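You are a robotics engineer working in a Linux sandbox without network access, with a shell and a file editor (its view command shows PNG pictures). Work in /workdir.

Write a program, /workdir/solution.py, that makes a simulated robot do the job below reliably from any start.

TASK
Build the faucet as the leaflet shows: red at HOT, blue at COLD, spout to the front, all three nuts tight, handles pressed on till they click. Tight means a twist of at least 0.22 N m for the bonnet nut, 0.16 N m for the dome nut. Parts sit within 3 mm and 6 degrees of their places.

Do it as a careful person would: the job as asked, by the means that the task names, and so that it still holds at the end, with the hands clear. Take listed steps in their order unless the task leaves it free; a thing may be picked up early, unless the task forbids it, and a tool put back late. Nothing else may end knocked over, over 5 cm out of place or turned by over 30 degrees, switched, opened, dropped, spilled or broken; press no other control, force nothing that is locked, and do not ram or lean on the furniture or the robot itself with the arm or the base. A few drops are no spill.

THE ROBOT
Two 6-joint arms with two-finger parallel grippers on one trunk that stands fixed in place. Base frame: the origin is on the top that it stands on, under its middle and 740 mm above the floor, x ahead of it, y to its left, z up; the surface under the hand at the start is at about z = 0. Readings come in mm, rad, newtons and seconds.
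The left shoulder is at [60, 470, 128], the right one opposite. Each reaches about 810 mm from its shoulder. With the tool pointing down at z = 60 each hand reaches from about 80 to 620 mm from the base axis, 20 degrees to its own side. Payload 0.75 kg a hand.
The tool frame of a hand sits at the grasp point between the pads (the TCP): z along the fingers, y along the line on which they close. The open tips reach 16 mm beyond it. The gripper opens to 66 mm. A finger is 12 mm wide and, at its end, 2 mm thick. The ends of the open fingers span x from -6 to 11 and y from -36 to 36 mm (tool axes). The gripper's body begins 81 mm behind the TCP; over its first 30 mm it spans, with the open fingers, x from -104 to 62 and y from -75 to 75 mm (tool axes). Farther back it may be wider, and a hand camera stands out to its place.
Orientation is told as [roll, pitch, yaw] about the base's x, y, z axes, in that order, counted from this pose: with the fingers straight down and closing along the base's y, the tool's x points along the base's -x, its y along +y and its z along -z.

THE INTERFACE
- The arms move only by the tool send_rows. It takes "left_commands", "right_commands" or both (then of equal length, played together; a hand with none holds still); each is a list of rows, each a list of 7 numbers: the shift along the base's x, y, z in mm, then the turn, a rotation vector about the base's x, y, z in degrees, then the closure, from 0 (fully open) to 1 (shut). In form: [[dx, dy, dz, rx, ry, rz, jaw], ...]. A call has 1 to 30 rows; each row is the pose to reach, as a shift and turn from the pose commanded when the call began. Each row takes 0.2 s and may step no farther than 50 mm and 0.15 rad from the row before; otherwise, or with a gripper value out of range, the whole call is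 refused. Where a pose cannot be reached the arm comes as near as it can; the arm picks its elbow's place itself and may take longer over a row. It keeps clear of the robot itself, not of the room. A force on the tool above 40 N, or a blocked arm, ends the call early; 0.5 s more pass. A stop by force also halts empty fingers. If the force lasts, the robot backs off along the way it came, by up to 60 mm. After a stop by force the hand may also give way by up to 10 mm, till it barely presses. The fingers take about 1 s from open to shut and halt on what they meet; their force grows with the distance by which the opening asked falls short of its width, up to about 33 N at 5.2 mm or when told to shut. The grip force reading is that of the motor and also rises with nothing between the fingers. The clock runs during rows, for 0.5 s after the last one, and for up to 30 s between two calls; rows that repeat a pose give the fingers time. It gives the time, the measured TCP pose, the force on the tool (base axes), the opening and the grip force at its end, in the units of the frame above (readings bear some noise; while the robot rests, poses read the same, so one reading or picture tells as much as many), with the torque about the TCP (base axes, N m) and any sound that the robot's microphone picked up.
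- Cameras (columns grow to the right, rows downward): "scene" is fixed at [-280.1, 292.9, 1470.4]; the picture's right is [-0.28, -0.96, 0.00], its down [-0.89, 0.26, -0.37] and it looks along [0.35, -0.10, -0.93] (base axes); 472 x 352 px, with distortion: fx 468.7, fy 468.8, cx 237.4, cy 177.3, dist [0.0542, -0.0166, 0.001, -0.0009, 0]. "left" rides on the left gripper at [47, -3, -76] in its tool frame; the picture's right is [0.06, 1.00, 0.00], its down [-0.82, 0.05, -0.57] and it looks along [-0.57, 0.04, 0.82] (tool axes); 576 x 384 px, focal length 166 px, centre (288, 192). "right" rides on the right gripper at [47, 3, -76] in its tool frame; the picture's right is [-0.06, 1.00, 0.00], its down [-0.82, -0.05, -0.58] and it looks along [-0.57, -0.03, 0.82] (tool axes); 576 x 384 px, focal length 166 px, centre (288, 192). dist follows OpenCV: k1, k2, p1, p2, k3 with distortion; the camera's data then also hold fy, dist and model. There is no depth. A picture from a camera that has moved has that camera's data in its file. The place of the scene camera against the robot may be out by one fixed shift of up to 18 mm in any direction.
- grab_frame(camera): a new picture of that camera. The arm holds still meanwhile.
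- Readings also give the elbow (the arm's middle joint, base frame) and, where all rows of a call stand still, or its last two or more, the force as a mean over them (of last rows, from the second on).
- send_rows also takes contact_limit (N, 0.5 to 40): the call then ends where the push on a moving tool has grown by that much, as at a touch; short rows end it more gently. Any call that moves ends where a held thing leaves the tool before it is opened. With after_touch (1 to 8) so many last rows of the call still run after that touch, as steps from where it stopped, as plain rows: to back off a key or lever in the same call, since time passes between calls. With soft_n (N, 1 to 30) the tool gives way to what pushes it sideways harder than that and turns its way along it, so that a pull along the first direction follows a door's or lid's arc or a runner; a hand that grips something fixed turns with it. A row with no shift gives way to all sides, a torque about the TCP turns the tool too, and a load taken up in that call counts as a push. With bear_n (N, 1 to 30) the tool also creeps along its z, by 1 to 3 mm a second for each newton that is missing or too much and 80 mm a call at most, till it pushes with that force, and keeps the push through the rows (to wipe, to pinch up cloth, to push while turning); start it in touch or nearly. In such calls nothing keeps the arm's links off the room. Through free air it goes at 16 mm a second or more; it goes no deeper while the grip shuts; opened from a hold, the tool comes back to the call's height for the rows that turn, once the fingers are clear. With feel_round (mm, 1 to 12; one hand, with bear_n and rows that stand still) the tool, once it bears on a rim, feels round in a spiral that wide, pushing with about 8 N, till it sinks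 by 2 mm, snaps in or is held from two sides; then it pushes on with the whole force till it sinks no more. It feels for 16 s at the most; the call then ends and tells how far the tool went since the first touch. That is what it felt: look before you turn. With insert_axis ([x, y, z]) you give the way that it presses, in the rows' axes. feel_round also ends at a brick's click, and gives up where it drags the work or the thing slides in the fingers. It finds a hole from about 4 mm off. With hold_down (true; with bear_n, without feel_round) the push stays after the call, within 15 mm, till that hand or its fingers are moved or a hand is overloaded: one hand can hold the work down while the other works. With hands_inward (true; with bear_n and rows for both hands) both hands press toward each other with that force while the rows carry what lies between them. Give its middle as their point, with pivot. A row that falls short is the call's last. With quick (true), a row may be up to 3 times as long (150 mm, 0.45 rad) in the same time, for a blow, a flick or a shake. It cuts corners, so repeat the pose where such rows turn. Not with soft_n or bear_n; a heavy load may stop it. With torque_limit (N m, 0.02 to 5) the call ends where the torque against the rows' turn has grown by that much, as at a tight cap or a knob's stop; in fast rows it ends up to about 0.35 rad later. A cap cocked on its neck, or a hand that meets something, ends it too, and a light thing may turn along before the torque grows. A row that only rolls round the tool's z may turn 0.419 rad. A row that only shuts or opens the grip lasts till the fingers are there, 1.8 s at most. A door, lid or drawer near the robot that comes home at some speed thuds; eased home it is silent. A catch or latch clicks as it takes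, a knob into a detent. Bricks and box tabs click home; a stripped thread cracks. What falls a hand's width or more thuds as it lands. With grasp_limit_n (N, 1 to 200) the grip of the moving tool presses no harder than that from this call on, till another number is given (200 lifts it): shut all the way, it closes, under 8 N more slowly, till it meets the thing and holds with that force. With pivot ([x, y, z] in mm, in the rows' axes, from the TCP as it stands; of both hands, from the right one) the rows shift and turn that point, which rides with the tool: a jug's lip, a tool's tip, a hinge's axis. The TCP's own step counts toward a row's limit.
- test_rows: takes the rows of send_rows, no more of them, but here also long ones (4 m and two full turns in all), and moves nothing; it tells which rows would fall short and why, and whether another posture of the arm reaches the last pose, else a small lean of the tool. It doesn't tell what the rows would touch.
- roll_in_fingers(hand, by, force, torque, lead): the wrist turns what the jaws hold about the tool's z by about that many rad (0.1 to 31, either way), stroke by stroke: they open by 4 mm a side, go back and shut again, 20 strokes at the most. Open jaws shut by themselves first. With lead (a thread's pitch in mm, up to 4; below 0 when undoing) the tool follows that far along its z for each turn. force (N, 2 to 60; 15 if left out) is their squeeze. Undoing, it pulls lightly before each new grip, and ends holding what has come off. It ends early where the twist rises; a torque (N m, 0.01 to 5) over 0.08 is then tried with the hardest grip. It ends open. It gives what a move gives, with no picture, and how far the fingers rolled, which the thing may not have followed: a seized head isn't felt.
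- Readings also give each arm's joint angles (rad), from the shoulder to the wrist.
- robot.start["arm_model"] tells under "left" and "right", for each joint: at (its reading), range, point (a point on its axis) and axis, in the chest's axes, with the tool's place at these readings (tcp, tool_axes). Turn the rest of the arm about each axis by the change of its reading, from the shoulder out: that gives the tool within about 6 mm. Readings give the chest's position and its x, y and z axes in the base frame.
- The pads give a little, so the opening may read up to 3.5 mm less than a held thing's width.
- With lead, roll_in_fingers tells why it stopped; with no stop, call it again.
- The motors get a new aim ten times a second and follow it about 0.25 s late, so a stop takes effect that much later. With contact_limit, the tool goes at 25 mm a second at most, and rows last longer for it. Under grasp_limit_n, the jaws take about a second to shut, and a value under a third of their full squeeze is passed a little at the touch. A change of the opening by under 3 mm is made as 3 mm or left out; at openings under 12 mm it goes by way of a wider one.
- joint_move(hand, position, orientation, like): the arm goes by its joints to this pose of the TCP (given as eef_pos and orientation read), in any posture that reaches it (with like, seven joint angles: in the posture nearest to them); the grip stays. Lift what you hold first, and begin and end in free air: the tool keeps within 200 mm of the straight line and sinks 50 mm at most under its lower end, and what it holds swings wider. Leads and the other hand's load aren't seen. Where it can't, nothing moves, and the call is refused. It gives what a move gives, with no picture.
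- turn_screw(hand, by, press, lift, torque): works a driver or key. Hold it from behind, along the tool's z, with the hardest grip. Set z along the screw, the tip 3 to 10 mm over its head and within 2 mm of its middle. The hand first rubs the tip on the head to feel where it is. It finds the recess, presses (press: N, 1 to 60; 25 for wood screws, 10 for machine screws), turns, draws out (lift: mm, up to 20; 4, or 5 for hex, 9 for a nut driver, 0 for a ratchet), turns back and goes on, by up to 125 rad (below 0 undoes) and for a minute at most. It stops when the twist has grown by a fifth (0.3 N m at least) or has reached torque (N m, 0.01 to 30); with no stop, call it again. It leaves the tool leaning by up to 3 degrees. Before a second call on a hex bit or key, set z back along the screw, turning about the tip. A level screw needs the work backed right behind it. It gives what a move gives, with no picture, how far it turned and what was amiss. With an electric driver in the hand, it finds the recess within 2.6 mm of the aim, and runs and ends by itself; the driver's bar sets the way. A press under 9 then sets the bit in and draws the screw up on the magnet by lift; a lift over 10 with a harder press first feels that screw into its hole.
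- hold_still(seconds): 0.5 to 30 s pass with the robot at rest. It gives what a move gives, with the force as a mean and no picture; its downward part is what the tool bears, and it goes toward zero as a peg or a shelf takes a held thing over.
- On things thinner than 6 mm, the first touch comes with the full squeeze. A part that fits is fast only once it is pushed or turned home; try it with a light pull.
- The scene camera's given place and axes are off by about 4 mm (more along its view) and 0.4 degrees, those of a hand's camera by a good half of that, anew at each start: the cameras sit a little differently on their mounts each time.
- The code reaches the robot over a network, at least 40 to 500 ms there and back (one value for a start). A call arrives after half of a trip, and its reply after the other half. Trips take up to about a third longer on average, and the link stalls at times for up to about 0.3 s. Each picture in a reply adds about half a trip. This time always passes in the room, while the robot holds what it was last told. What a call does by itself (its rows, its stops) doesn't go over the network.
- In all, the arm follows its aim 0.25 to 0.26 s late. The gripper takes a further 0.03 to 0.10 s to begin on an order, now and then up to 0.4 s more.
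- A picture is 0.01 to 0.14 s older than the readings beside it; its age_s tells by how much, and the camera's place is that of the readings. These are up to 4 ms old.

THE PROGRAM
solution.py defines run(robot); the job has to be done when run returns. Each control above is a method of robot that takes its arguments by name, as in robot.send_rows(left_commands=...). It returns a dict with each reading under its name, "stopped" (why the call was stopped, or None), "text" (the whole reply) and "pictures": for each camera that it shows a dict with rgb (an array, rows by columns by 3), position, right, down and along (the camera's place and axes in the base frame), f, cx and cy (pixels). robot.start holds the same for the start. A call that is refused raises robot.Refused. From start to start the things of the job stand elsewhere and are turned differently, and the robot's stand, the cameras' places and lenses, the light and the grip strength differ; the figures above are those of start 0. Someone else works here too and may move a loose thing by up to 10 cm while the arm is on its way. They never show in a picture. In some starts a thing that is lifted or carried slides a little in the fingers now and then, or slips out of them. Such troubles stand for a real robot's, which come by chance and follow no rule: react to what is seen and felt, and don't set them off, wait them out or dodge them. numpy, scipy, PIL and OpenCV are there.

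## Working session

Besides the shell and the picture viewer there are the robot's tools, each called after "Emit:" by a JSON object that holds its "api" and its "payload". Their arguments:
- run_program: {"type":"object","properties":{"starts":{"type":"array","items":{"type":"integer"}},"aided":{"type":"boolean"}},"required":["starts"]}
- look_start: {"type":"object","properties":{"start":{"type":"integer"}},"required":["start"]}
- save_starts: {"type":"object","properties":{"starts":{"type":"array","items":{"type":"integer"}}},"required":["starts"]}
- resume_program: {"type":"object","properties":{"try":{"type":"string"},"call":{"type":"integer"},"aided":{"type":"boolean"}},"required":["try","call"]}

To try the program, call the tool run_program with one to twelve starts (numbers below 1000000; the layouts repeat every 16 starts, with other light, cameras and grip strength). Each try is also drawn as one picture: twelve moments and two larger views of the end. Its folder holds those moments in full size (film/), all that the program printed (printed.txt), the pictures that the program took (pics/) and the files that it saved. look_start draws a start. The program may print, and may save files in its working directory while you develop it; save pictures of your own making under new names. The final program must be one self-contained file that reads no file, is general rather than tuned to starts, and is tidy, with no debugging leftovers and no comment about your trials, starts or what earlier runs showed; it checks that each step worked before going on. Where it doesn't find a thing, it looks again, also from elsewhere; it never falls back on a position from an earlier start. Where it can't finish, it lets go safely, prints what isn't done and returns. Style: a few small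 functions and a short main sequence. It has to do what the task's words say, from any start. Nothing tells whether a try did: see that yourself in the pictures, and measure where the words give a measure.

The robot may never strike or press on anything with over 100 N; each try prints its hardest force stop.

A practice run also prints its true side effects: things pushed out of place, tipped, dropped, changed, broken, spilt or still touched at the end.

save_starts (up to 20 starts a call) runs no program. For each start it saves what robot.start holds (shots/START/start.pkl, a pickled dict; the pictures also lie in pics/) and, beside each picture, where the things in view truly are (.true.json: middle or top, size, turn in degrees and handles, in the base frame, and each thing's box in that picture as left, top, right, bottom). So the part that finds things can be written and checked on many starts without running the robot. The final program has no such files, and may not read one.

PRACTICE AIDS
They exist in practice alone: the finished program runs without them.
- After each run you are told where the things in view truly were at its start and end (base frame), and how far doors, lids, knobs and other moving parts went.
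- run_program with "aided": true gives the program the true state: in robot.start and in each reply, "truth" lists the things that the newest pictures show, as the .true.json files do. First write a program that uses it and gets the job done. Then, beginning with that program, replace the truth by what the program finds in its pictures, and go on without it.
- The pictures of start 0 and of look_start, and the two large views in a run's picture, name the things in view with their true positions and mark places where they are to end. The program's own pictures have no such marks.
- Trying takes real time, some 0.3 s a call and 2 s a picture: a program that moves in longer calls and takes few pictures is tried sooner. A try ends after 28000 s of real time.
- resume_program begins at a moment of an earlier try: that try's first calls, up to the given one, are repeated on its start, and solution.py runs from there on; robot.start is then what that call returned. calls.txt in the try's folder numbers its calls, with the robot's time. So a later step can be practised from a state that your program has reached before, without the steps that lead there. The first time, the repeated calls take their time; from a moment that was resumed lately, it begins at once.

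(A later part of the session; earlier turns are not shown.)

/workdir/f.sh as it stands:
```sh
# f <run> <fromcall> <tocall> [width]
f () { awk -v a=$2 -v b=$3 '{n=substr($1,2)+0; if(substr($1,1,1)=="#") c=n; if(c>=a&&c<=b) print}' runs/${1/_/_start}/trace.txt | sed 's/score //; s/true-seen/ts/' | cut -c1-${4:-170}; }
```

Emit:
{"api": "run_program", "payload": {"starts": [48,51,53,54,55,56,57,58,59,61,62,63], "aided": true}}

```text
start 48: the program ran to its end; ended at 1519 s after 633 calls; force stops 0; side effects: none; picture: runs/021_start48/film.png
truly, at the start (base frame, mm): faucet base middle [120.0, 200.0, 63.0], turned 90.0 degrees; hot cartridge middle [197.0, 444.0, 24.0], turned 103.0 degrees; bell cover middle [280.0, 123.0, 14.0], turned 150.0 degrees; cold cartridge middle [267.0, 229.0, 24.0], turned -117.0 degrees; bell cover middle [363.0, 165.0, 14.0], turned -69.0 degrees; bearing ring middle [230.0, 490.0, 22.0], turned -102.0 degrees; swivel spout middle [338.0, 621.0, 16.0], turned -175.0 degrees; bonnet nut middle [144.0, -8.0, 8.0], turned -96.0 degrees; hot handle middle [449.0, -138.0, 13.0], turned -71.0 degrees; bonnet nut middle [337.0, -152.0, 8.0], turned -121.0 degrees; cold handle middle [355.0, -31.0, 13.0], turned -9.0 degrees; dome nut middle [534.0, -36.0, 11.0], turned -76.0 degrees; slotted lid middle [409.0, -513.0, 13.0], turned -88.0 degrees; mesh lid middle [409.0, -423.0, 13.0], turned -87.0 degrees; small-parts cup middle [389.0, -330.0, 50.0], turned -92.0 degrees; carrier frame middle [259.0, -550.0, 18.0], turned -90.0 degrees
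truly, at the end (base frame, mm): faucet base middle [118.0, 203.0, 63.0], turned 91.0 degrees; hot cartridge middle [119.0, 102.0, 84.0], turned 89.0 degrees; bell cover middle [117.0, 305.0, 74.0], turned 90.0 degrees; cold cartridge middle [117.0, 305.0, 84.0], turned -175.0 degrees; bell cover middle [119.0, 101.0, 74.0], turned 142.0 degrees; bearing ring middle [119.0, 203.0, 68.0], turned -57.0 degrees; swivel spout middle [208.0, 151.0, 47.0], turned -177.0 degrees; hot handle middle [449.0, -138.0, 13.0], turned -71.0 degrees; cold handle middle [355.0, -31.0, 13.0], turned -9.0 degrees; dome nut middle [534.0, -36.0, 11.0], turned -76.0 degrees; small-parts cup middle [389.0, -330.0, 50.0], turned -92.0 degrees; faucet parts board middle [323.0, 504.0, 25.0], turned -102.0 degrees; mesh lid middle [409.0, -423.0, 13.0], turned -87.0 degrees; cutlery cup middle [249.0, -330.0, 50.0], turned -88.0 degrees; slotted lid middle [409.0, -513.0, 13.0], turned -88.0 degrees; carrier frame middle [259.0, -550.0, 18.0], turned -90.0 degrees
Mishap with the spout: stopped in row 1 (left hand): the held thing left the tool; the commanded pose is now the measured one
Mishap with the spout: the fingers do not hold it
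Mishap with the spout: it is not on its place
Mishap with the spout: it is no longer where it was
Mishap with the spout: no hand can get there
Mishap with the spout: no hand can bring it to its place
Mishap with the spout: no hand can bring it to its place
Mishap with the spout: no hand can bring it to its place
Stopped: the spout could not be fitted. Not done: spout, dome nut, hot handle, cold handle.

start 51: the program ran to its end; ended at 1255 s after 706 calls; force stops 0; side effects: none; picture: runs/021_start51/film.png
truly, at the start (base frame, mm): faucet base middle [367.0, 163.0, 63.0], turned -92.0 degrees; hot cartridge middle [129.0, 269.0, 24.0], turned -40.0 degrees; bell cover middle [112.0, 180.0, 14.0], turned -173.0 degrees; cold cartridge middle [491.0, 315.0, 24.0], turned 25.0 degrees; bell cover middle [233.0, 123.0, 14.0], turned -102.0 degrees; bearing ring middle [220.0, 398.0, 22.0], turned -87.0 degrees; swivel spout middle [315.0, 478.0, 57.0], turned -87.0 degrees; bonnet nut middle [166.0, -25.0, 8.0], turned -116.0 degrees; hot handle middle [423.0, -172.0, 13.0], turned 147.0 degrees; bonnet nut middle [250.0, -73.0, 8.0], turned -26.0 degrees; cold handle middle [340.0, -73.0, 13.0], turned -40.0 degrees; dome nut middle [482.0, -73.0, 11.0], turned -102.0 degrees; small-parts cup middle [389.0, -380.0, 50.0], turned -92.0 degrees; mesh lid middle [409.0, -473.0, 13.0], turned -87.0 degrees; slotted lid middle [409.0, -563.0, 13.0], turned -88.0 degrees; cutlery cup middle [249.0, -380.0, 50.0], turned -88.0 degrees
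truly, at the end (base frame, mm): faucet base middle [362.0, 165.0, 63.0], turned -92.0 degrees; bell cover middle [365.0, 267.0, 74.0], turned 80.0 degrees; bell cover middle [358.0, 64.0, 74.0], turned 150.0 degrees; bearing ring middle [363.0, 165.0, 68.0], turned -136.0 degrees; swivel spout middle [270.0, 169.0, 113.0], turned -93.0 degrees; hot handle middle [366.0, 267.0, 105.0], turned 88.0 degrees; cold handle middle [357.0, 63.0, 105.0], turned -93.0 degrees; dome nut middle [362.0, 165.0, 125.0], turned -18.0 degrees; small-parts cup middle [389.0, -380.0, 50.0], turned -92.0 degrees; cutlery cup middle [249.0, -380.0, 50.0], turned -88.0 degrees; faucet parts board middle [308.0, 438.0, 25.0], turned -87.0 degrees; mesh lid middle [409.0, -473.0, 13.0], turned -87.0 degrees; cutlery cup middle [389.0, -282.0, 50.0], turned -93.0 degrees; cutlery cup middle [249.0, -282.0, 50.0], turned -89.0 degrees; slotted lid middle [409.0, -563.0, 13.0], turned -88.0 degrees; carrier frame middle [259.0, -600.0, 18.0], turned -90.0 degrees
The faucet is built.

start 53: the program ran to its end; ended at 1483 s after 698 calls; force stops 0; side effects: fc ring on the floor; picture: runs/021_start53/film.png
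truly, at the start (base frame, mm): faucet base middle [356.0, 152.0, 63.0], turned -91.0 degrees; hot cartridge middle [184.0, 266.0, 24.0], turned 94.0 degrees; bell cover middle [173.0, 156.0, 14.0], turned 169.0 degrees; cold cartridge middle [244.0, 155.0, 24.0], turned 130.0 degrees; bell cover middle [244.0, 30.0, 14.0], turned 87.0 degrees; bearing ring middle [261.0, 405.0, 22.0], turned -80.0 degrees; swivel spout middle [346.0, 495.0, 57.0], turned -80.0 degrees; bonnet nut middle [159.0, -28.0, 8.0], turned 38.0 degrees; hot handle middle [444.0, -181.0, 13.0], turned -80.0 degrees; bonnet nut middle [257.0, -77.0, 8.0], turned -70.0 degrees; cold handle middle [338.0, -92.0, 13.0], turned -37.0 degrees; dome nut middle [539.0, -80.0, 11.0], turned -83.0 degrees; small-parts cup middle [389.0, -380.0, 50.0], turned -92.0 degrees; mesh lid middle [409.0, -473.0, 13.0], turned -87.0 degrees; slotted lid middle [409.0, -563.0, 13.0], turned -88.0 degrees; cutlery cup middle [249.0, -380.0, 50.0], turned -88.0 degrees
truly, at the end (base frame, mm): faucet base middle [352.0, 153.0, 63.0], turned -90.0 degrees; bell cover middle [352.0, 255.0, 74.0], turned -94.0 degrees; bell cover middle [351.0, 51.0, 74.0], turned 5.0 degrees; swivel spout middle [261.0, 155.0, 109.0], turned -91.0 degrees; hot handle middle [353.0, 255.0, 105.0], turned -88.0 degrees; cold handle middle [352.0, 51.0, 105.0], turned 0.0 degrees; dome nut middle [352.0, 153.0, 125.0], turned 164.0 degrees; small-parts cup middle [389.0, -380.0, 50.0], turned -92.0 degrees; cutlery cup middle [249.0, -380.0, 50.0], turned -88.0 degrees; faucet parts board middle [343.0, 454.0, 25.0], turned -80.0 degrees; mesh lid middle [409.0, -473.0, 13.0], turned -87.0 degrees; cutlery cup middle [389.0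, -282.0, 50.0], turned -93.0 degrees; cutlery cup middle [249.0, -282.0, 50.0], turned -89.0 degrees; slotted lid middle [409.0, -563.0, 13.0], turned -88.0 degrees; carrier frame middle [259.0, -600.0, 18.0], turned -90.0 degrees; carrier leaflet middle [628.0, -600.0, 133.0], turned -90.0 degrees
Mishap with the bearing ring: stopped in row 12 (left hand): the held thing left the tool; the commanded pose is now the measured one
Mishap with the dome nut: it is no longer where it was
The faucet is built.

start 54: the program ran to its end; ended at 1712 s after 861 calls; force stops 0; side effects: none; picture: runs/021_start54/film.png
truly, at the start (base frame, mm): faucet base middle [396.0, 167.0, 63.0], turned 75.0 degrees; hot cartridge middle [461.0, 406.0, 36.0], turned -142.0 degrees; bell cover middle [210.0, 148.0, 14.0], turned -140.0 degrees; cold cartridge middle [176.0, 330.0, 24.0], turned 126.0 degrees; bell cover middle [113.0, 46.0, 14.0], turned -121.0 degrees; bearing ring middle [255.0, 443.0, 22.0], turned -99.0 degrees; swivel spout middle [364.0, 502.0, 57.0], turned -99.0 degrees; bonnet nut middle [233.0, 47.0, 8.0], turned -86.0 degrees; hot handle middle [469.0, -187.0, 13.0], turned -48.0 degrees; bonnet nut middle [199.0, -175.0, 8.0], turned -66.0 degrees; cold handle middle [311.0, -94.0, 13.0], turned 176.0 degrees; dome nut middle [522.0, -94.0, 11.0], turned -127.0 degrees; small-parts cup middle [389.0, -380.0, 50.0], turned -92.0 degrees; mesh lid middle [409.0, -473.0, 13.0], turned -87.0 degrees; slotted lid middle [409.0, -563.0, 13.0], turned -88.0 degrees; cutlery cup middle [249.0, -380.0, 50.0], turned -88.0 degrees
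truly, at the end (base frame, mm): faucet base middle [373.0, 183.0, 63.0], turned 78.0 degrees; bell cover middle [352.0, 84.0, 74.0], turned 106.0 degrees; cold cartridge middle [394.0, 282.0, 84.0], turned 52.0 degrees; bell cover middle [395.0, 281.0, 74.0], turned 57.0 degrees; swivel spout middle [462.0, 162.0, 113.0], turned 77.0 degrees; hot handle middle [352.0, 83.0, 105.0], turned 77.0 degrees; cold handle middle [352.0, -82.0, 13.0], turned -111.0 degrees; dome nut middle [373.0, 183.0, 125.0], turned 12.0 degrees; small-parts cup middle [389.0, -380.0, 50.0], turned -92.0 degrees; cutlery cup middle [249.0, -380.0, 50.0], turned -88.0 degrees; mesh lid middle [409.0, -473.0, 13.0], turned -87.0 degrees; faucet parts board middle [348.0, 465.0, 25.0], turned -99.0 degrees; cutlery cup middle [389.0, -282.0, 50.0], turned -93.0 degrees; cutlery cup middle [249.0, -282.0, 50.0], turned -89.0 degrees; slotted lid middle [409.0, -563.0, 13.0], turned -88.0 degrees; carrier frame middle [259.0, -600.0, 18.0], turned -90.0 degrees
Mishap with the spout: the base is no longer where it was
Mishap with the cold handle: stopped in row 5 (left hand): the held thing left the tool; the commanded pose is now the measured one
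Mishap with the cold handle: no hand can bring it to its place
Mishap with the cold handle: no hand can bring it to its place
Mishap with the cold handle: no hand can bring it to its place
Mishap with the cold handle: no hand can bring it to its place
Mishap with the cold handle: no hand can bring it to its place
Mishap with the cold handle: no hand can bring it to its place
Mishap with the cold handle: no hand can bring it to its place
Stopped: the cold handle could not be fitted. Not done: cold handle.

start 55: the program ran to its end; ended at 1443 s after 712 calls; force stops 0; side effects: none; picture: runs/021_start55/film.png
truly, at the start (base frame, mm): faucet base middle [340.0, 119.0, 63.0], turned 96.0 degrees; hot cartridge middle [343.0, 510.0, 24.0], turned 21.0 degrees; bell cover middle [463.0, 8.0, 14.0], turned -2.0 degrees; cold cartridge middle [420.0, 353.0, 36.0], turned -153.0 degrees; bell cover middle [220.0, 45.0, 14.0], turned -107.0 degrees; bearing ring middle [226.0, 366.0, 22.0], turned -91.0 degrees; swivel spout middle [327.0, 439.0, 57.0], turned -91.0 degrees; bonnet nut middle [151.0, -8.0, 8.0], turned -99.0 degrees; hot handle middle [349.0, -213.0, 13.0], turned -104.0 degrees; bonnet nut middle [160.0, -86.0, 8.0], turned 32.0 degrees; cold handle middle [433.0, -144.0, 13.0], turned 0.0 degrees; dome nut middle [514.0, -186.0, 11.0], turned -94.0 degrees; small-parts cup middle [389.0, -430.0, 50.0], turned -92.0 degrees; mesh lid middle [409.0, -523.0, 13.0], turned -87.0 degrees; cutlery cup middle [389.0, -332.0, 50.0], turned -93.0 degrees; cutlery cup middle [249.0, -430.0, 50.0], turned -88.0 degrees
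truly, at the end (base frame, mm): faucet base middle [334.0, 119.0, 63.0], turned 97.0 degrees; bell cover middle [322.0, 219.0, 74.0], turned -69.0 degrees; bell cover middle [345.0, 18.0, 74.0], turned 142.0 degrees; bearing ring middle [333.0, 119.0, 68.0], turned 114.0 degrees; swivel spout middle [425.0, 128.0, 113.0], turned 96.0 degrees; hot handle middle [346.0, 18.0, 105.0], turned -174.0 degrees; cold handle middle [323.0, 220.0, 105.0], turned 97.0 degrees; dome nut middle [334.0, 119.0, 125.0], turned 2.0 degrees; small-parts cup middle [389.0, -430.0, 50.0], turned -92.0 degrees; cutlery cup middle [249.0, -430.0, 50.0], turned -88.0 degrees; cutlery cup middle [389.0, -332.0, 50.0], turned -93.0 degrees; cutlery cup middle [249.0, -332.0, 50.0], turned -89.0 degrees; faucet parts board middle [317.0, 399.0, 25.0], turned -91.0 degrees; mesh lid middle [409.0, -523.0, 13.0], turned -87.0 degrees; slotted lid middle [409.0, -613.0, 13.0], turned -88.0 degrees; carrier frame middle [259.0, -650.0, 18.0], turned -90.0 degrees
Mishap with the hot handle: the fingers do not hold it
The faucet is built.

start 56: the program ran to its end; ended at 952 s after 419 calls; force stops 0; side effects: none; picture: runs/021_start56/film.png
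truly, at the start (base frame, mm): faucet base middle [373.0, 169.0, 63.0], turned -91.0 degrees; hot cartridge middle [472.0, 110.0, 24.0], turned -71.0 degrees; bell cover middle [219.0, 49.0, 14.0], turned 135.0 degrees; cold cartridge middle [476.0, 222.0, 24.0], turned 76.0 degrees; bell cover middle [635.0, -152.0, 14.0], turned -39.0 degrees; bearing ring middle [239.0, 439.0, 22.0], turned -96.0 degrees; swivel spout middle [345.0, 504.0, 57.0], turned -96.0 degrees; bonnet nut middle [295.0, -39.0, 8.0], turned -116.0 degrees; hot handle middle [330.0, -170.0, 13.0], turned -96.0 degrees; bonnet nut middle [171.0, -144.0, 8.0], turned -84.0 degrees; cold handle middle [381.0, -69.0, 13.0], turned -39.0 degrees; dome nut middle [471.0, -93.0, 11.0], turned -81.0 degrees; faucet parts board middle [332.0, 465.0, 25.0], turned -96.0 degrees; cutlery cup middle [249.0, -282.0, 50.0], turned -89.0 degrees; cutlery cup middle [389.0, -282.0, 50.0], turned -93.0 degrees; faucet leaflet middle [618.0, 176.0, 133.0], turned -90.0 degrees
truly, at the end (base frame, mm): faucet base middle [394.0, 168.0, 63.0], turned -80.0 degrees; bell cover middle [375.0, 268.0, 74.0], turned -154.0 degrees; cold cartridge middle [412.0, 68.0, 84.0], turned -20.0 degrees; bell cover middle [481.0, 140.0, 14.0], turned -49.0 degrees; bearing ring middle [239.0, 439.0, 22.0], turned -96.0 degrees; swivel spout middle [345.0, 504.0, 57.0], turned -96.0 degrees; hot handle middle [330.0, -170.0, 13.0], turned -96.0 degrees; bonnet nut middle [412.0, 68.0, 74.0], turned 18.0 degrees; cold handle middle [381.0, -69.0, 13.0], turned -39.0 degrees; dome nut middle [471.0, -93.0, 11.0], turned -81.0 degrees; faucet parts board middle [332.0, 465.0, 25.0], turned -96.0 degrees; small-parts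 cup middle [389.0, -380.0, 50.0], turned -92.0 degrees; mesh lid middle [409.0, -473.0, 13.0], turned -87.0 degrees; cutlery cup middle [249.0, -380.0, 50.0], turned -88.0 degrees; cutlery cup middle [389.0, -282.0, 50.0], turned -93.0 degrees; slotted lid middle [409.0, -563.0, 13.0], turned -88.0 degrees
Mishap with the bell cover: stopped in row 8 (right hand): the held thing left the tool; the commanded pose is now the measured one
Mishap with the bell cover: the base is no longer where it was
Mishap with the bell cover: it is not on its place
Stopped: the bell cover is nowhere to be seen. Not done: bell cover, bearing ring, spout, dome nut, hot handle, cold handle.

start 57: the program ran to its end; ended at 1327 s after 707 calls; force stops 0; side effects: none; picture: runs/021_start57/film.png
truly, at the start (base frame, mm): faucet base middle [396.0, 156.0, 63.0], turned -90.0 degrees; hot cartridge middle [170.0, 259.0, 24.0], turned -16.0 degrees; bell cover middle [248.0, 126.0, 14.0], turned 74.0 degrees; cold cartridge middle [306.0, 300.0, 9.0], turned -53.0 degrees; bell cover middle [138.0, 87.0, 14.0], turned 77.0 degrees; bearing ring middle [247.0, 386.0, 22.0], turned -88.0 degrees; swivel spout middle [344.0, 464.0, 57.0], turned -88.0 degrees; bonnet nut middle [285.0, 39.0, 8.0], turned -173.0 degrees; hot handle middle [418.0, -160.0, 13.0], turned -84.0 degrees; bonnet nut middle [224.0, -112.0, 8.0], turned 22.0 degrees; cold handle middle [335.0, -90.0, 13.0], turned -12.0 degrees; dome nut middle [588.0, -73.0, 11.0], turned -105.0 degrees; small-parts cup middle [389.0, -380.0, 50.0], turned -92.0 degrees; mesh lid middle [409.0, -473.0, 13.0], turned -87.0 degrees; slotted lid middle [409.0, -563.0, 13.0], turned -88.0 degrees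; cutlery cup middle [249.0, -380.0, 50.0], turned -88.0 degrees
truly, at the end (base frame, mm): faucet base middle [390.0, 158.0, 63.0], turned -91.0 degrees; bell cover middle [391.0, 260.0, 74.0], turned 178.0 degrees; bell cover middle [387.0, 57.0, 74.0], turned 149.0 degrees; bearing ring middle [391.0, 158.0, 68.0], turned -118.0 degrees; swivel spout middle [298.0, 160.0, 113.0], turned -91.0 degrees; hot handle middle [392.0, 260.0, 105.0], turned -90.0 degrees; cold handle middle [388.0, 57.0, 105.0], turned 0.0 degrees; dome nut middle [390.0, 158.0, 125.0], turned -144.0 degrees; small-parts cup middle [389.0, -380.0, 50.0], turned -92.0 degrees; cutlery cup middle [249.0, -380.0, 50.0], turned -88.0 degrees; faucet parts board middle [336.0, 424.0, 25.0], turned -88.0 degrees; mesh lid middle [409.0, -473.0, 13.0], turned -87.0 degrees; cutlery cup middle [389.0, -282.0, 50.0], turned -93.0 degrees; cutlery cup middle [249.0, -282.0, 50.0], turned -89.0 degrees; slotted lid middle [409.0, -563.0, 13.0], turned -88.0 degrees; carrier frame middle [259.0, -600.0, 18.0], turned -90.0 degrees
The faucet is built.

start 58: the program ran to its end; ended at 1481 s after 741 calls; force stops 0; side effects: none; picture: runs/021_start58/film.png
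truly, at the start (base frame, mm): faucet base middle [219.0, 152.0, 63.0], turned 175.0 degrees; hot cartridge middle [419.0, 295.0, 24.0], turned -171.0 degrees; bell cover middle [283.0, -84.0, 14.0], turned -75.0 degrees; cold cartridge middle [499.0, 59.0, 24.0], turned -115.0 degrees; bell cover middle [582.0, -118.0, 14.0], turned -102.0 degrees; bearing ring middle [266.0, 423.0, 22.0], turned -86.0 degrees; swivel spout middle [360.0, 504.0, 57.0], turned -86.0 degrees; bonnet nut middle [194.0, -73.0, 8.0], turned 103.0 degrees; hot handle middle [300.0, -187.0, 13.0], turned -93.0 degrees; bonnet nut middle [128.0, -70.0, 8.0], turned -82.0 degrees; cold handle middle [385.0, -64.0, 13.0], turned -30.0 degrees; dome nut middle [465.0, -107.0, 11.0], turned -92.0 degrees; small-parts cup middle [389.0, -380.0, 50.0], turned -92.0 degrees; mesh lid middle [409.0, -473.0, 13.0], turned -87.0 degrees; slotted lid middle [409.0, -563.0, 13.0], turned -88.0 degrees; cutlery cup middle [249.0, -380.0, 50.0], turned -88.0 degrees
truly, at the end (base frame, mm): faucet base middle [218.0, 157.0, 63.0], turned 175.0 degrees; bell cover middle [318.0, 148.0, 74.0], turned 160.0 degrees; bell cover middle [116.0, 166.0, 74.0], turned 29.0 degrees; bearing ring middle [218.0, 156.0, 68.0], turned -166.0 degrees; swivel spout middle [227.0, 248.0, 113.0], turned 174.0 degrees; hot handle middle [319.0, 148.0, 105.0], turned 175.0 degrees; cold handle middle [116.0, 166.0, 105.0], turned -5.0 degrees; dome nut middle [218.0, 157.0, 125.0], turned 17.0 degrees; small-parts cup middle [389.0, -380.0, 50.0], turned -92.0 degrees; cutlery cup middle [249.0, -380.0, 50.0], turned -88.0 degrees; faucet parts board middle [354.0, 464.0, 25.0], turned -86.0 degrees; mesh lid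 middle [409.0, -473.0, 13.0], turned -87.0 degrees; cutlery cup middle [389.0, -282.0, 50.0], turned -93.0 degrees; cutlery cup middle [249.0, -282.0, 50.0], turned -89.0 degrees; slotted lid middle [409.0, -563.0, 13.0], turned -88.0 degrees; carrier frame middle [259.0, -600.0, 18.0], turned -90.0 degrees
The faucet is built.

start 59: the program ran to its end; ended at 1328 s after 653 calls; force stops 0; side effects: none; picture: runs/021_start59/film.png
truly, at the start (base frame, mm): faucet base middle [382.0, 212.0, 63.0], turned -91.0 degrees; hot cartridge middle [470.0, 190.0, 24.0], turned -101.0 degrees; bell cover middle [254.0, 55.0, 14.0], turned 88.0 degrees; cold cartridge middle [216.0, 297.0, 24.0], turned -44.0 degrees; bell cover middle [145.0, 239.0, 14.0], turned 90.0 degrees; bearing ring middle [243.0, 449.0, 22.0], turned -98.0 degrees; swivel spout middle [352.0, 510.0, 57.0], turned -98.0 degrees; bonnet nut middle [138.0, 42.0, 8.0], turned -115.0 degrees; hot handle middle [351.0, -130.0, 13.0], turned -79.0 degrees; bonnet nut middle [185.0, -90.0, 8.0], turned -77.0 degrees; cold handle middle [393.0, -21.0, 13.0], turned -26.0 degrees; dome nut middle [477.0, -101.0, 11.0], turned -82.0 degrees; slotted lid middle [409.0, -513.0, 13.0], turned -88.0 degrees; mesh lid middle [409.0, -423.0, 13.0], turned -87.0 degrees; small-parts cup middle [389.0, -330.0, 50.0], turned -92.0 degrees; carrier frame middle [259.0, -550.0, 18.0], turned -90.0 degrees
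truly, at the end (base frame, mm): faucet base middle [379.0, 212.0, 63.0], turned -91.0 degrees; bell cover middle [376.0, 110.0, 74.0], turned -34.0 degrees; bell cover middle [380.0, 314.0, 74.0], turned 58.0 degrees; bearing ring middle [380.0, 212.0, 68.0], turned -26.0 degrees; swivel spout middle [287.0, 214.0, 113.0], turned -91.0 degrees; hot handle middle [381.0, 314.0, 105.0], turned 178.0 degrees; cold handle middle [377.0, 110.0, 105.0], turned 90.0 degrees; dome nut middle [379.0, 212.0, 125.0], turned -139.0 degrees; small-parts cup middle [389.0, -330.0, 50.0], turned -92.0 degrees; faucet parts board middle [336.0, 472.0, 25.0], turned -98.0 degrees; mesh lid middle [409.0, -423.0, 13.0], turned -87.0 degrees; cutlery cup middle [249.0, -330.0, 50.0], turned -88.0 degrees; slotted lid middle [409.0, -513.0, 13.0], turned -88.0 degrees; carrier frame middle [259.0, -550.0, 18.0], turned -90.0 degrees; cutlery cup middle [389.0, -232.0, 50.0], turned -93.0 degrees; cutlery cup middle [249.0, -232.0, 50.0], turned -89.0 degrees
The faucet is built.

start 61: the program ran to its end; ended at 1469 s after 660 calls; force stops 0; side effects: none; picture: runs/021_start61/film.png
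truly, at the start (base frame, mm): faucet base middle [367.0, 176.0, 63.0], turned -91.0 degrees; hot cartridge middle [266.0, 157.0, 24.0], turned -101.0 degrees; bell cover middle [121.0, 3.0, 14.0], turned -2.0 degrees; cold cartridge middle [185.0, 165.0, 24.0], turned 99.0 degrees; bell cover middle [479.0, -5.0, 14.0], turned 93.0 degrees; bearing ring middle [246.0, 406.0, 22.0], turned -93.0 degrees; swivel spout middle [349.0, 476.0, 57.0], turned -93.0 degrees; bonnet nut middle [191.0, -5.0, 8.0], turned -84.0 degrees; hot handle middle [376.0, -173.0, 13.0], turned -66.0 degrees; bonnet nut middle [85.0, -102.0, 8.0], turned -97.0 degrees; cold handle middle [338.0, -70.0, 13.0], turned -41.0 degrees; dome nut middle [473.0, -148.0, 11.0], turned -102.0 degrees; small-parts cup middle [389.0, -380.0, 50.0], turned -92.0 degrees; mesh lid middle [409.0, -473.0, 13.0], turned -87.0 degrees; slotted lid middle [409.0, -563.0, 13.0], turned -88.0 degrees; cutlery cup middle [249.0, -380.0, 50.0], turned -88.0 degrees
truly, at the end (base frame, mm): faucet base middle [363.0, 177.0, 63.0], turned -92.0 degrees; bell cover middle [367.0, 278.0, 74.0], turned -80.0 degrees; bell cover middle [360.0, 74.0, 74.0], turned 105.0 degrees; bearing ring middle [364.0, 177.0, 68.0], turned 53.0 degrees; swivel spout middle [272.0, 179.0, 113.0], turned -91.0 degrees; hot handle middle [366.0, 278.0, 105.0], turned -91.0 degrees; cold handle middle [361.0, 75.0, 105.0], turned -92.0 degrees; dome nut middle [363.0, 177.0, 125.0], turned -17.0 degrees; small-parts cup middle [389.0, -380.0, 50.0], turned -92.0 degrees; cutlery cup middle [249.0, -380.0, 50.0], turned -88.0 degrees; faucet parts board middle [337.0, 436.0, 25.0], turned -93.0 degrees; cutlery cup middle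 [389.0, -282.0, 50.0], turned -93.0 degrees; mesh lid middle [409.0, -473.0, 13.0], turned -87.0 degrees; cutlery cup middle [249.0, -282.0, 50.0], turned -89.0 degrees; slotted lid middle [409.0, -563.0, 13.0], turned -88.0 degrees; carrier frame middle [259.0, -600.0, 18.0], turned -90.0 degrees
The faucet is built.

start 62: the program ran to its end; ended at 1504 s after 722 calls; force stops 0; side effects: none; picture: runs/021_start62/film.png
truly, at the start (base frame, mm): faucet base middle [274.0, 179.0, 63.0], turned 97.0 degrees; hot cartridge middle [403.0, 135.0, 24.0], turned 82.0 degrees; bell cover middle [503.0, -188.0, 14.0], turned 121.0 degrees; cold cartridge middle [491.0, 420.0, 16.0], turned -82.0 degrees; bell cover middle [406.0, 53.0, 14.0], turned -23.0 degrees; bearing ring middle [236.0, 405.0, 22.0], turned -86.0 degrees; swivel spout middle [330.0, 486.0, 57.0], turned -86.0 degrees; bonnet nut middle [233.0, -94.0, 8.0], turned -68.0 degrees; hot handle middle [360.0, -178.0, 13.0], turned -74.0 degrees; bonnet nut middle [220.0, -206.0, 8.0], turned 40.0 degrees; cold handle middle [362.0, -61.0, 13.0], turned -9.0 degrees; dome nut middle [501.0, -77.0, 11.0], turned -88.0 degrees; small-parts cup middle [389.0, -380.0, 50.0], turned -92.0 degrees; mesh lid middle [409.0, -473.0, 13.0], turned -87.0 degrees; slotted lid middle [409.0, -563.0, 13.0], turned -88.0 degrees; cutlery cup middle [249.0, -380.0, 50.0], turned -88.0 degrees
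truly, at the end (base frame, mm): faucet base middle [263.0, 182.0, 63.0], turned 95.0 degrees; bell cover middle [255.0, 283.0, 74.0], turned 7.0 degrees; bell cover middle [271.0, 81.0, 74.0], turned -152.0 degrees; swivel spout middle [355.0, 189.0, 113.0], turned 94.0 degrees; hot handle middle [271.0, 81.0, 105.0], turned 94.0 degrees; cold handle middle [255.0, 284.0, 105.0], turned -85.0 degrees; dome nut middle [263.0, 182.0, 125.0], turned -118.0 degrees; small-parts cup middle [389.0, -380.0, 50.0], turned -92.0 degrees; cutlery cup middle [249.0, -380.0, 50.0], turned -88.0 degrees; faucet parts board middle [323.0, 445.0, 25.0], turned -86.0 degrees; mesh lid middle [409.0, -473.0, 13.0], turned -87.0 degrees; cutlery cup middle [389.0, -282.0, 50.0], turned -93.0 degrees; cutlery cup middle [252.0, -285.0, 50.0], turned -88.0 degrees; slotted lid middle [409.0, -563.0, 13.0], turned -88.0 degrees; carrier frame middle [259.0, -600.0, 18.0], turned -90.0 degrees; carrier leaflet middle [628.0, -600.0, 133.0], turned -90.0 degrees
Mishap with the bonnet nut: it is no longer where it was
The faucet is built.

start 63: the program ran to its end; ended at 1454 s after 671 calls; force stops 0; side effects: none; picture: runs/021_start63/film.png
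truly, at the start (base frame, mm): faucet base middle [222.0, 56.0, 63.0], turned -179.0 degrees; hot cartridge middle [348.0, 210.0, 24.0], turned 17.0 degrees; bell cover middle [431.0, 147.0, 14.0], turned -153.0 degrees; cold cartridge middle [210.0, 485.0, 36.0], turned -12.0 degrees; bell cover middle [79.0, -88.0, 14.0], turned -142.0 degrees; bearing ring middle [254.0, 390.0, 22.0], turned -90.0 degrees; swivel spout middle [326.0, 580.0, 16.0], turned -161.0 degrees; bonnet nut middle [237.0, -48.0, 8.0], turned 165.0 degrees; hot handle middle [458.0, -185.0, 13.0], turned -75.0 degrees; bonnet nut middle [243.0, -196.0, 8.0], turned -97.0 degrees; cold handle middle [370.0, -66.0, 13.0], turned -45.0 degrees; dome nut middle [550.0, -135.0, 11.0], turned -61.0 degrees; small-parts cup middle [389.0, -380.0, 50.0], turned -92.0 degrees; mesh lid middle [409.0, -473.0, 13.0], turned -87.0 degrees; slotted lid middle [409.0, -563.0, 13.0], turned -88.0 degrees; cutlery cup middle [249.0, -380.0, 50.0], turned -88.0 degrees
truly, at the end (base frame, mm): faucet base middle [222.0, 55.0, 63.0], turned -177.0 degrees; bell cover middle [324.0, 59.0, 74.0], turned 0.0 degrees; bell cover middle [120.0, 49.0, 74.0], turned -140.0 degrees; bearing ring middle [222.0, 54.0, 68.0], turned 20.0 degrees; swivel spout middle [216.0, 147.0, 113.0], turned -176.0 degrees; hot handle middle [324.0, 60.0, 105.0], turned 2.0 degrees; cold handle middle [121.0, 50.0, 105.0], turned 1.0 degrees; dome nut middle [222.0, 55.0, 125.0], turned -31.0 degrees; small-parts cup middle [389.0, -380.0, 50.0], turned -92.0 degrees; cutlery cup middle [249.0, -380.0, 50.0], turned -88.0 degrees; faucet parts board middle [344.0, 425.0, 25.0], turned -90.0 degrees; mesh lid middle [409.0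, -473.0, 13.0], turned -87.0 degrees; cutlery cup middle [389.0, -282.0, 50.0], turned -93.0 degrees; cutlery cup middle [249.0, -282.0, 50.0], turned -89.0 degrees; slotted lid middle [409.0, -563.0, 13.0], turned -88.0 degrees; carrier frame middle [259.0, -600.0, 18.0], turned -90.0 degrees
Mishap with the cold handle: it is no longer where it was
The faucet is built.
```

```bash
cd /workdir; . ./f.sh; grep -n "left the tool\|mishap" runs/021_*/trace.txt | cut -c10-150; grep -h "peak MB\|base score" runs/021_*/trace.txt | cut -c1-150 | sed 's/np.float64//g' | paste - - | cut -c1-200 | head -12
```

```text
start48/trace.txt:254:#427  !! stopped in row 1 (left hand): the held thing left the tool; the commanded pose is now the measured one
start48/trace.txt:255:#430 mishap: spout stopped in row 1 (left hand): the held thing left the tool; the commanded pose is now the measured o
start48/trace.txt:281:#470 mishap: spout the fingers do not hold it
start48/trace.txt:288:#476 mishap: spout it is not on its place
start48/trace.txt:292:#483 mishap: spout it is no longer where it was
start48/trace.txt:293:#528 mishap: spout no hand can get there
start48/trace.txt:294:#574 mishap: spout no hand can bring it to its place
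start48/trace.txt:295:#605 mishap: spout no hand can bring it to its place
start48/trace.txt:296:#632 mishap: spout no hand can bring it to its place
start53/trace.txt:223:#377  !! stopped in row 12 (left hand): the held thing left the tool; the commanded pose is now the measured one
start53/trace.txt:225:#380 mishap: bearing ring stopped in row 12 (left hand): the held thing left the tool; the commanded pose is now the me
start53/trace.txt:281:#447 mishap: dome nut it is no longer where it was
start54/trace.txt:331:#527 mishap: spout the base is no longer where it was
start54/trace.txt:499:#827  !! stopped in row 5 (left hand): the held thing left the tool; the commanded pose is now the measured one
start54/trace.txt:500:#830 mishap: cold handle stopped in row 5 (left hand): the held thing left the tool; the commanded pose is now the meas
start54/trace.txt:501:#836 mishap: cold handle no hand can bring it to its place
start54/trace.txt:502:#840 mishap: cold handle no hand can bring it to its place
start54/trace.txt:503:#844 mishap: cold handle no hand can bring it to its place
start54/trace.txt:504:#848 mishap: cold handle no hand can bring it to its place
start54/trace.txt:505:#852 mishap: cold handle no hand can bring it to its place
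start54/trace.txt:506:#856 mishap: cold handle no hand can bring it to its place
start54/trace.txt:507:#860 mishap: cold handle no hand can bring it to its place
start55/trace.txt:323:#585 mishap: hot handle the fingers do not hold it
start56/trace.txt:169:#321  !! stopped in row 8 (right hand): the held thing left the tool; the commanded pose is now the measured one
start56/trace.txt:170:#324 mishap: bell cover stopped in row 8 (right hand): the held thing left the tool; the commanded pose is now the meas
start56/trace.txt:172:#327 mishap: bell cover the base is no longer where it was
start56/trace.txt:179:#340 mishap: bell cover it is not on its place
start62/trace.txt:109:#220 mishap: bonnet nut it is no longer where it was
start63/trace.txt:356:#623 mishap: cold handle it is no longer where it was
#40 base score: ((0.7690253741610996), (0.8038957367488808)) ((0.8885323590039753), (0.9719510004394057))	peak MB 311 cpu 258
#40 base score: ((0.7771729709933386), (0.8262240225881436)) ((0.8688400188000948), (0.8870868963925423))	peak MB 276 cpu 111
#40 base score: ((0.7296896067046567), (0.8032793659597496)) ((0.8362467700695095), (0.8538143457205931))	peak MB 273 cpu 122
#40 base score: ((0.7036261780928424), (0.8158952584367208)) ((0.8047395509078605), (0.8308977929373336))	peak MB 273 cpu 236
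#40 base score: ((0.7671242814247243), (0.7715406858791526)) ((0.8562110924045624), (0.7925394504962611))	peak MB 272 cpu 116
#39 base score: ((0.7640917306457546), (0.759858323509178)) ((0.8529899225554648), (0.8965766134910792))	peak MB 328 cpu 94
#40 base score: ((0.7761608215025553), (0.8241472308977528)) ((0.85751254139165), (0.8705584894199011))	peak MB 276 cpu 136
#40 base score: ((0.7382512863597207), (0.7861082399888963)) ((0.8564329711371548), (0.8903703001659593))	peak MB 273 cpu 118
#40 base score: ((0.7731491028871819), (0.8411099766661042)) ((0.8546368098349673), (0.8748056025102644))	peak MB 274 cpu 113
#40 base score: ((0.7688003705642561), (0.8268760816060001)) ((0.8453284979949514), (0.8725528070877923))	peak MB 276 cpu 111
#40 base score: ((0.7697555812666771), (0.8231927511882774)) ((0.8474771327994888), (0.8888805479072752))	peak MB 275 cpu 191
#40 base score: ((0.7638659298212988), (0.8071817200654599)) ((0.8789696326475276), (0.9628683533840934))	peak MB 275 cpu 120
```

```bash
cd /workdir && cp -r src bak/src6 && ls && wc -l src/*
```

```text
ba.py
ba9.pkl
bak
build.sh
cal
det.py
dev.py
e1.py
exp.py
f.sh
final.sh
fit9.pkl
fitk.py
fr.py
jt.py
kin.py
lib.py
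log.pkl
m1.py
mkworld.py
mock.py
off.py
pics
plantest.py
pr.sh
py
rec.py
runs
sfm.py
sfm5.pkl
sfm5.txt
sfm9.pkl
shots
show.py
solution.py
src
start0
stats.py
sub.py
tools.py
trace.txt
v
  126 src/a_geometry.py
  166 src/b_arm.py
   95 src/c0_view.py
  138 src/c1_shapes.py
   62 src/c2_models.py
  116 src/c4_fit.py
  155 src/c5_find.py
  104 src/c6_calib.py
  151 src/c7_world.py
   32 src/d_tour.py
  271 src/e_plan.py
  157 src/f_watch.py
  279 src/g_hands.py
  133 src/h_job.py
 1985 total
```

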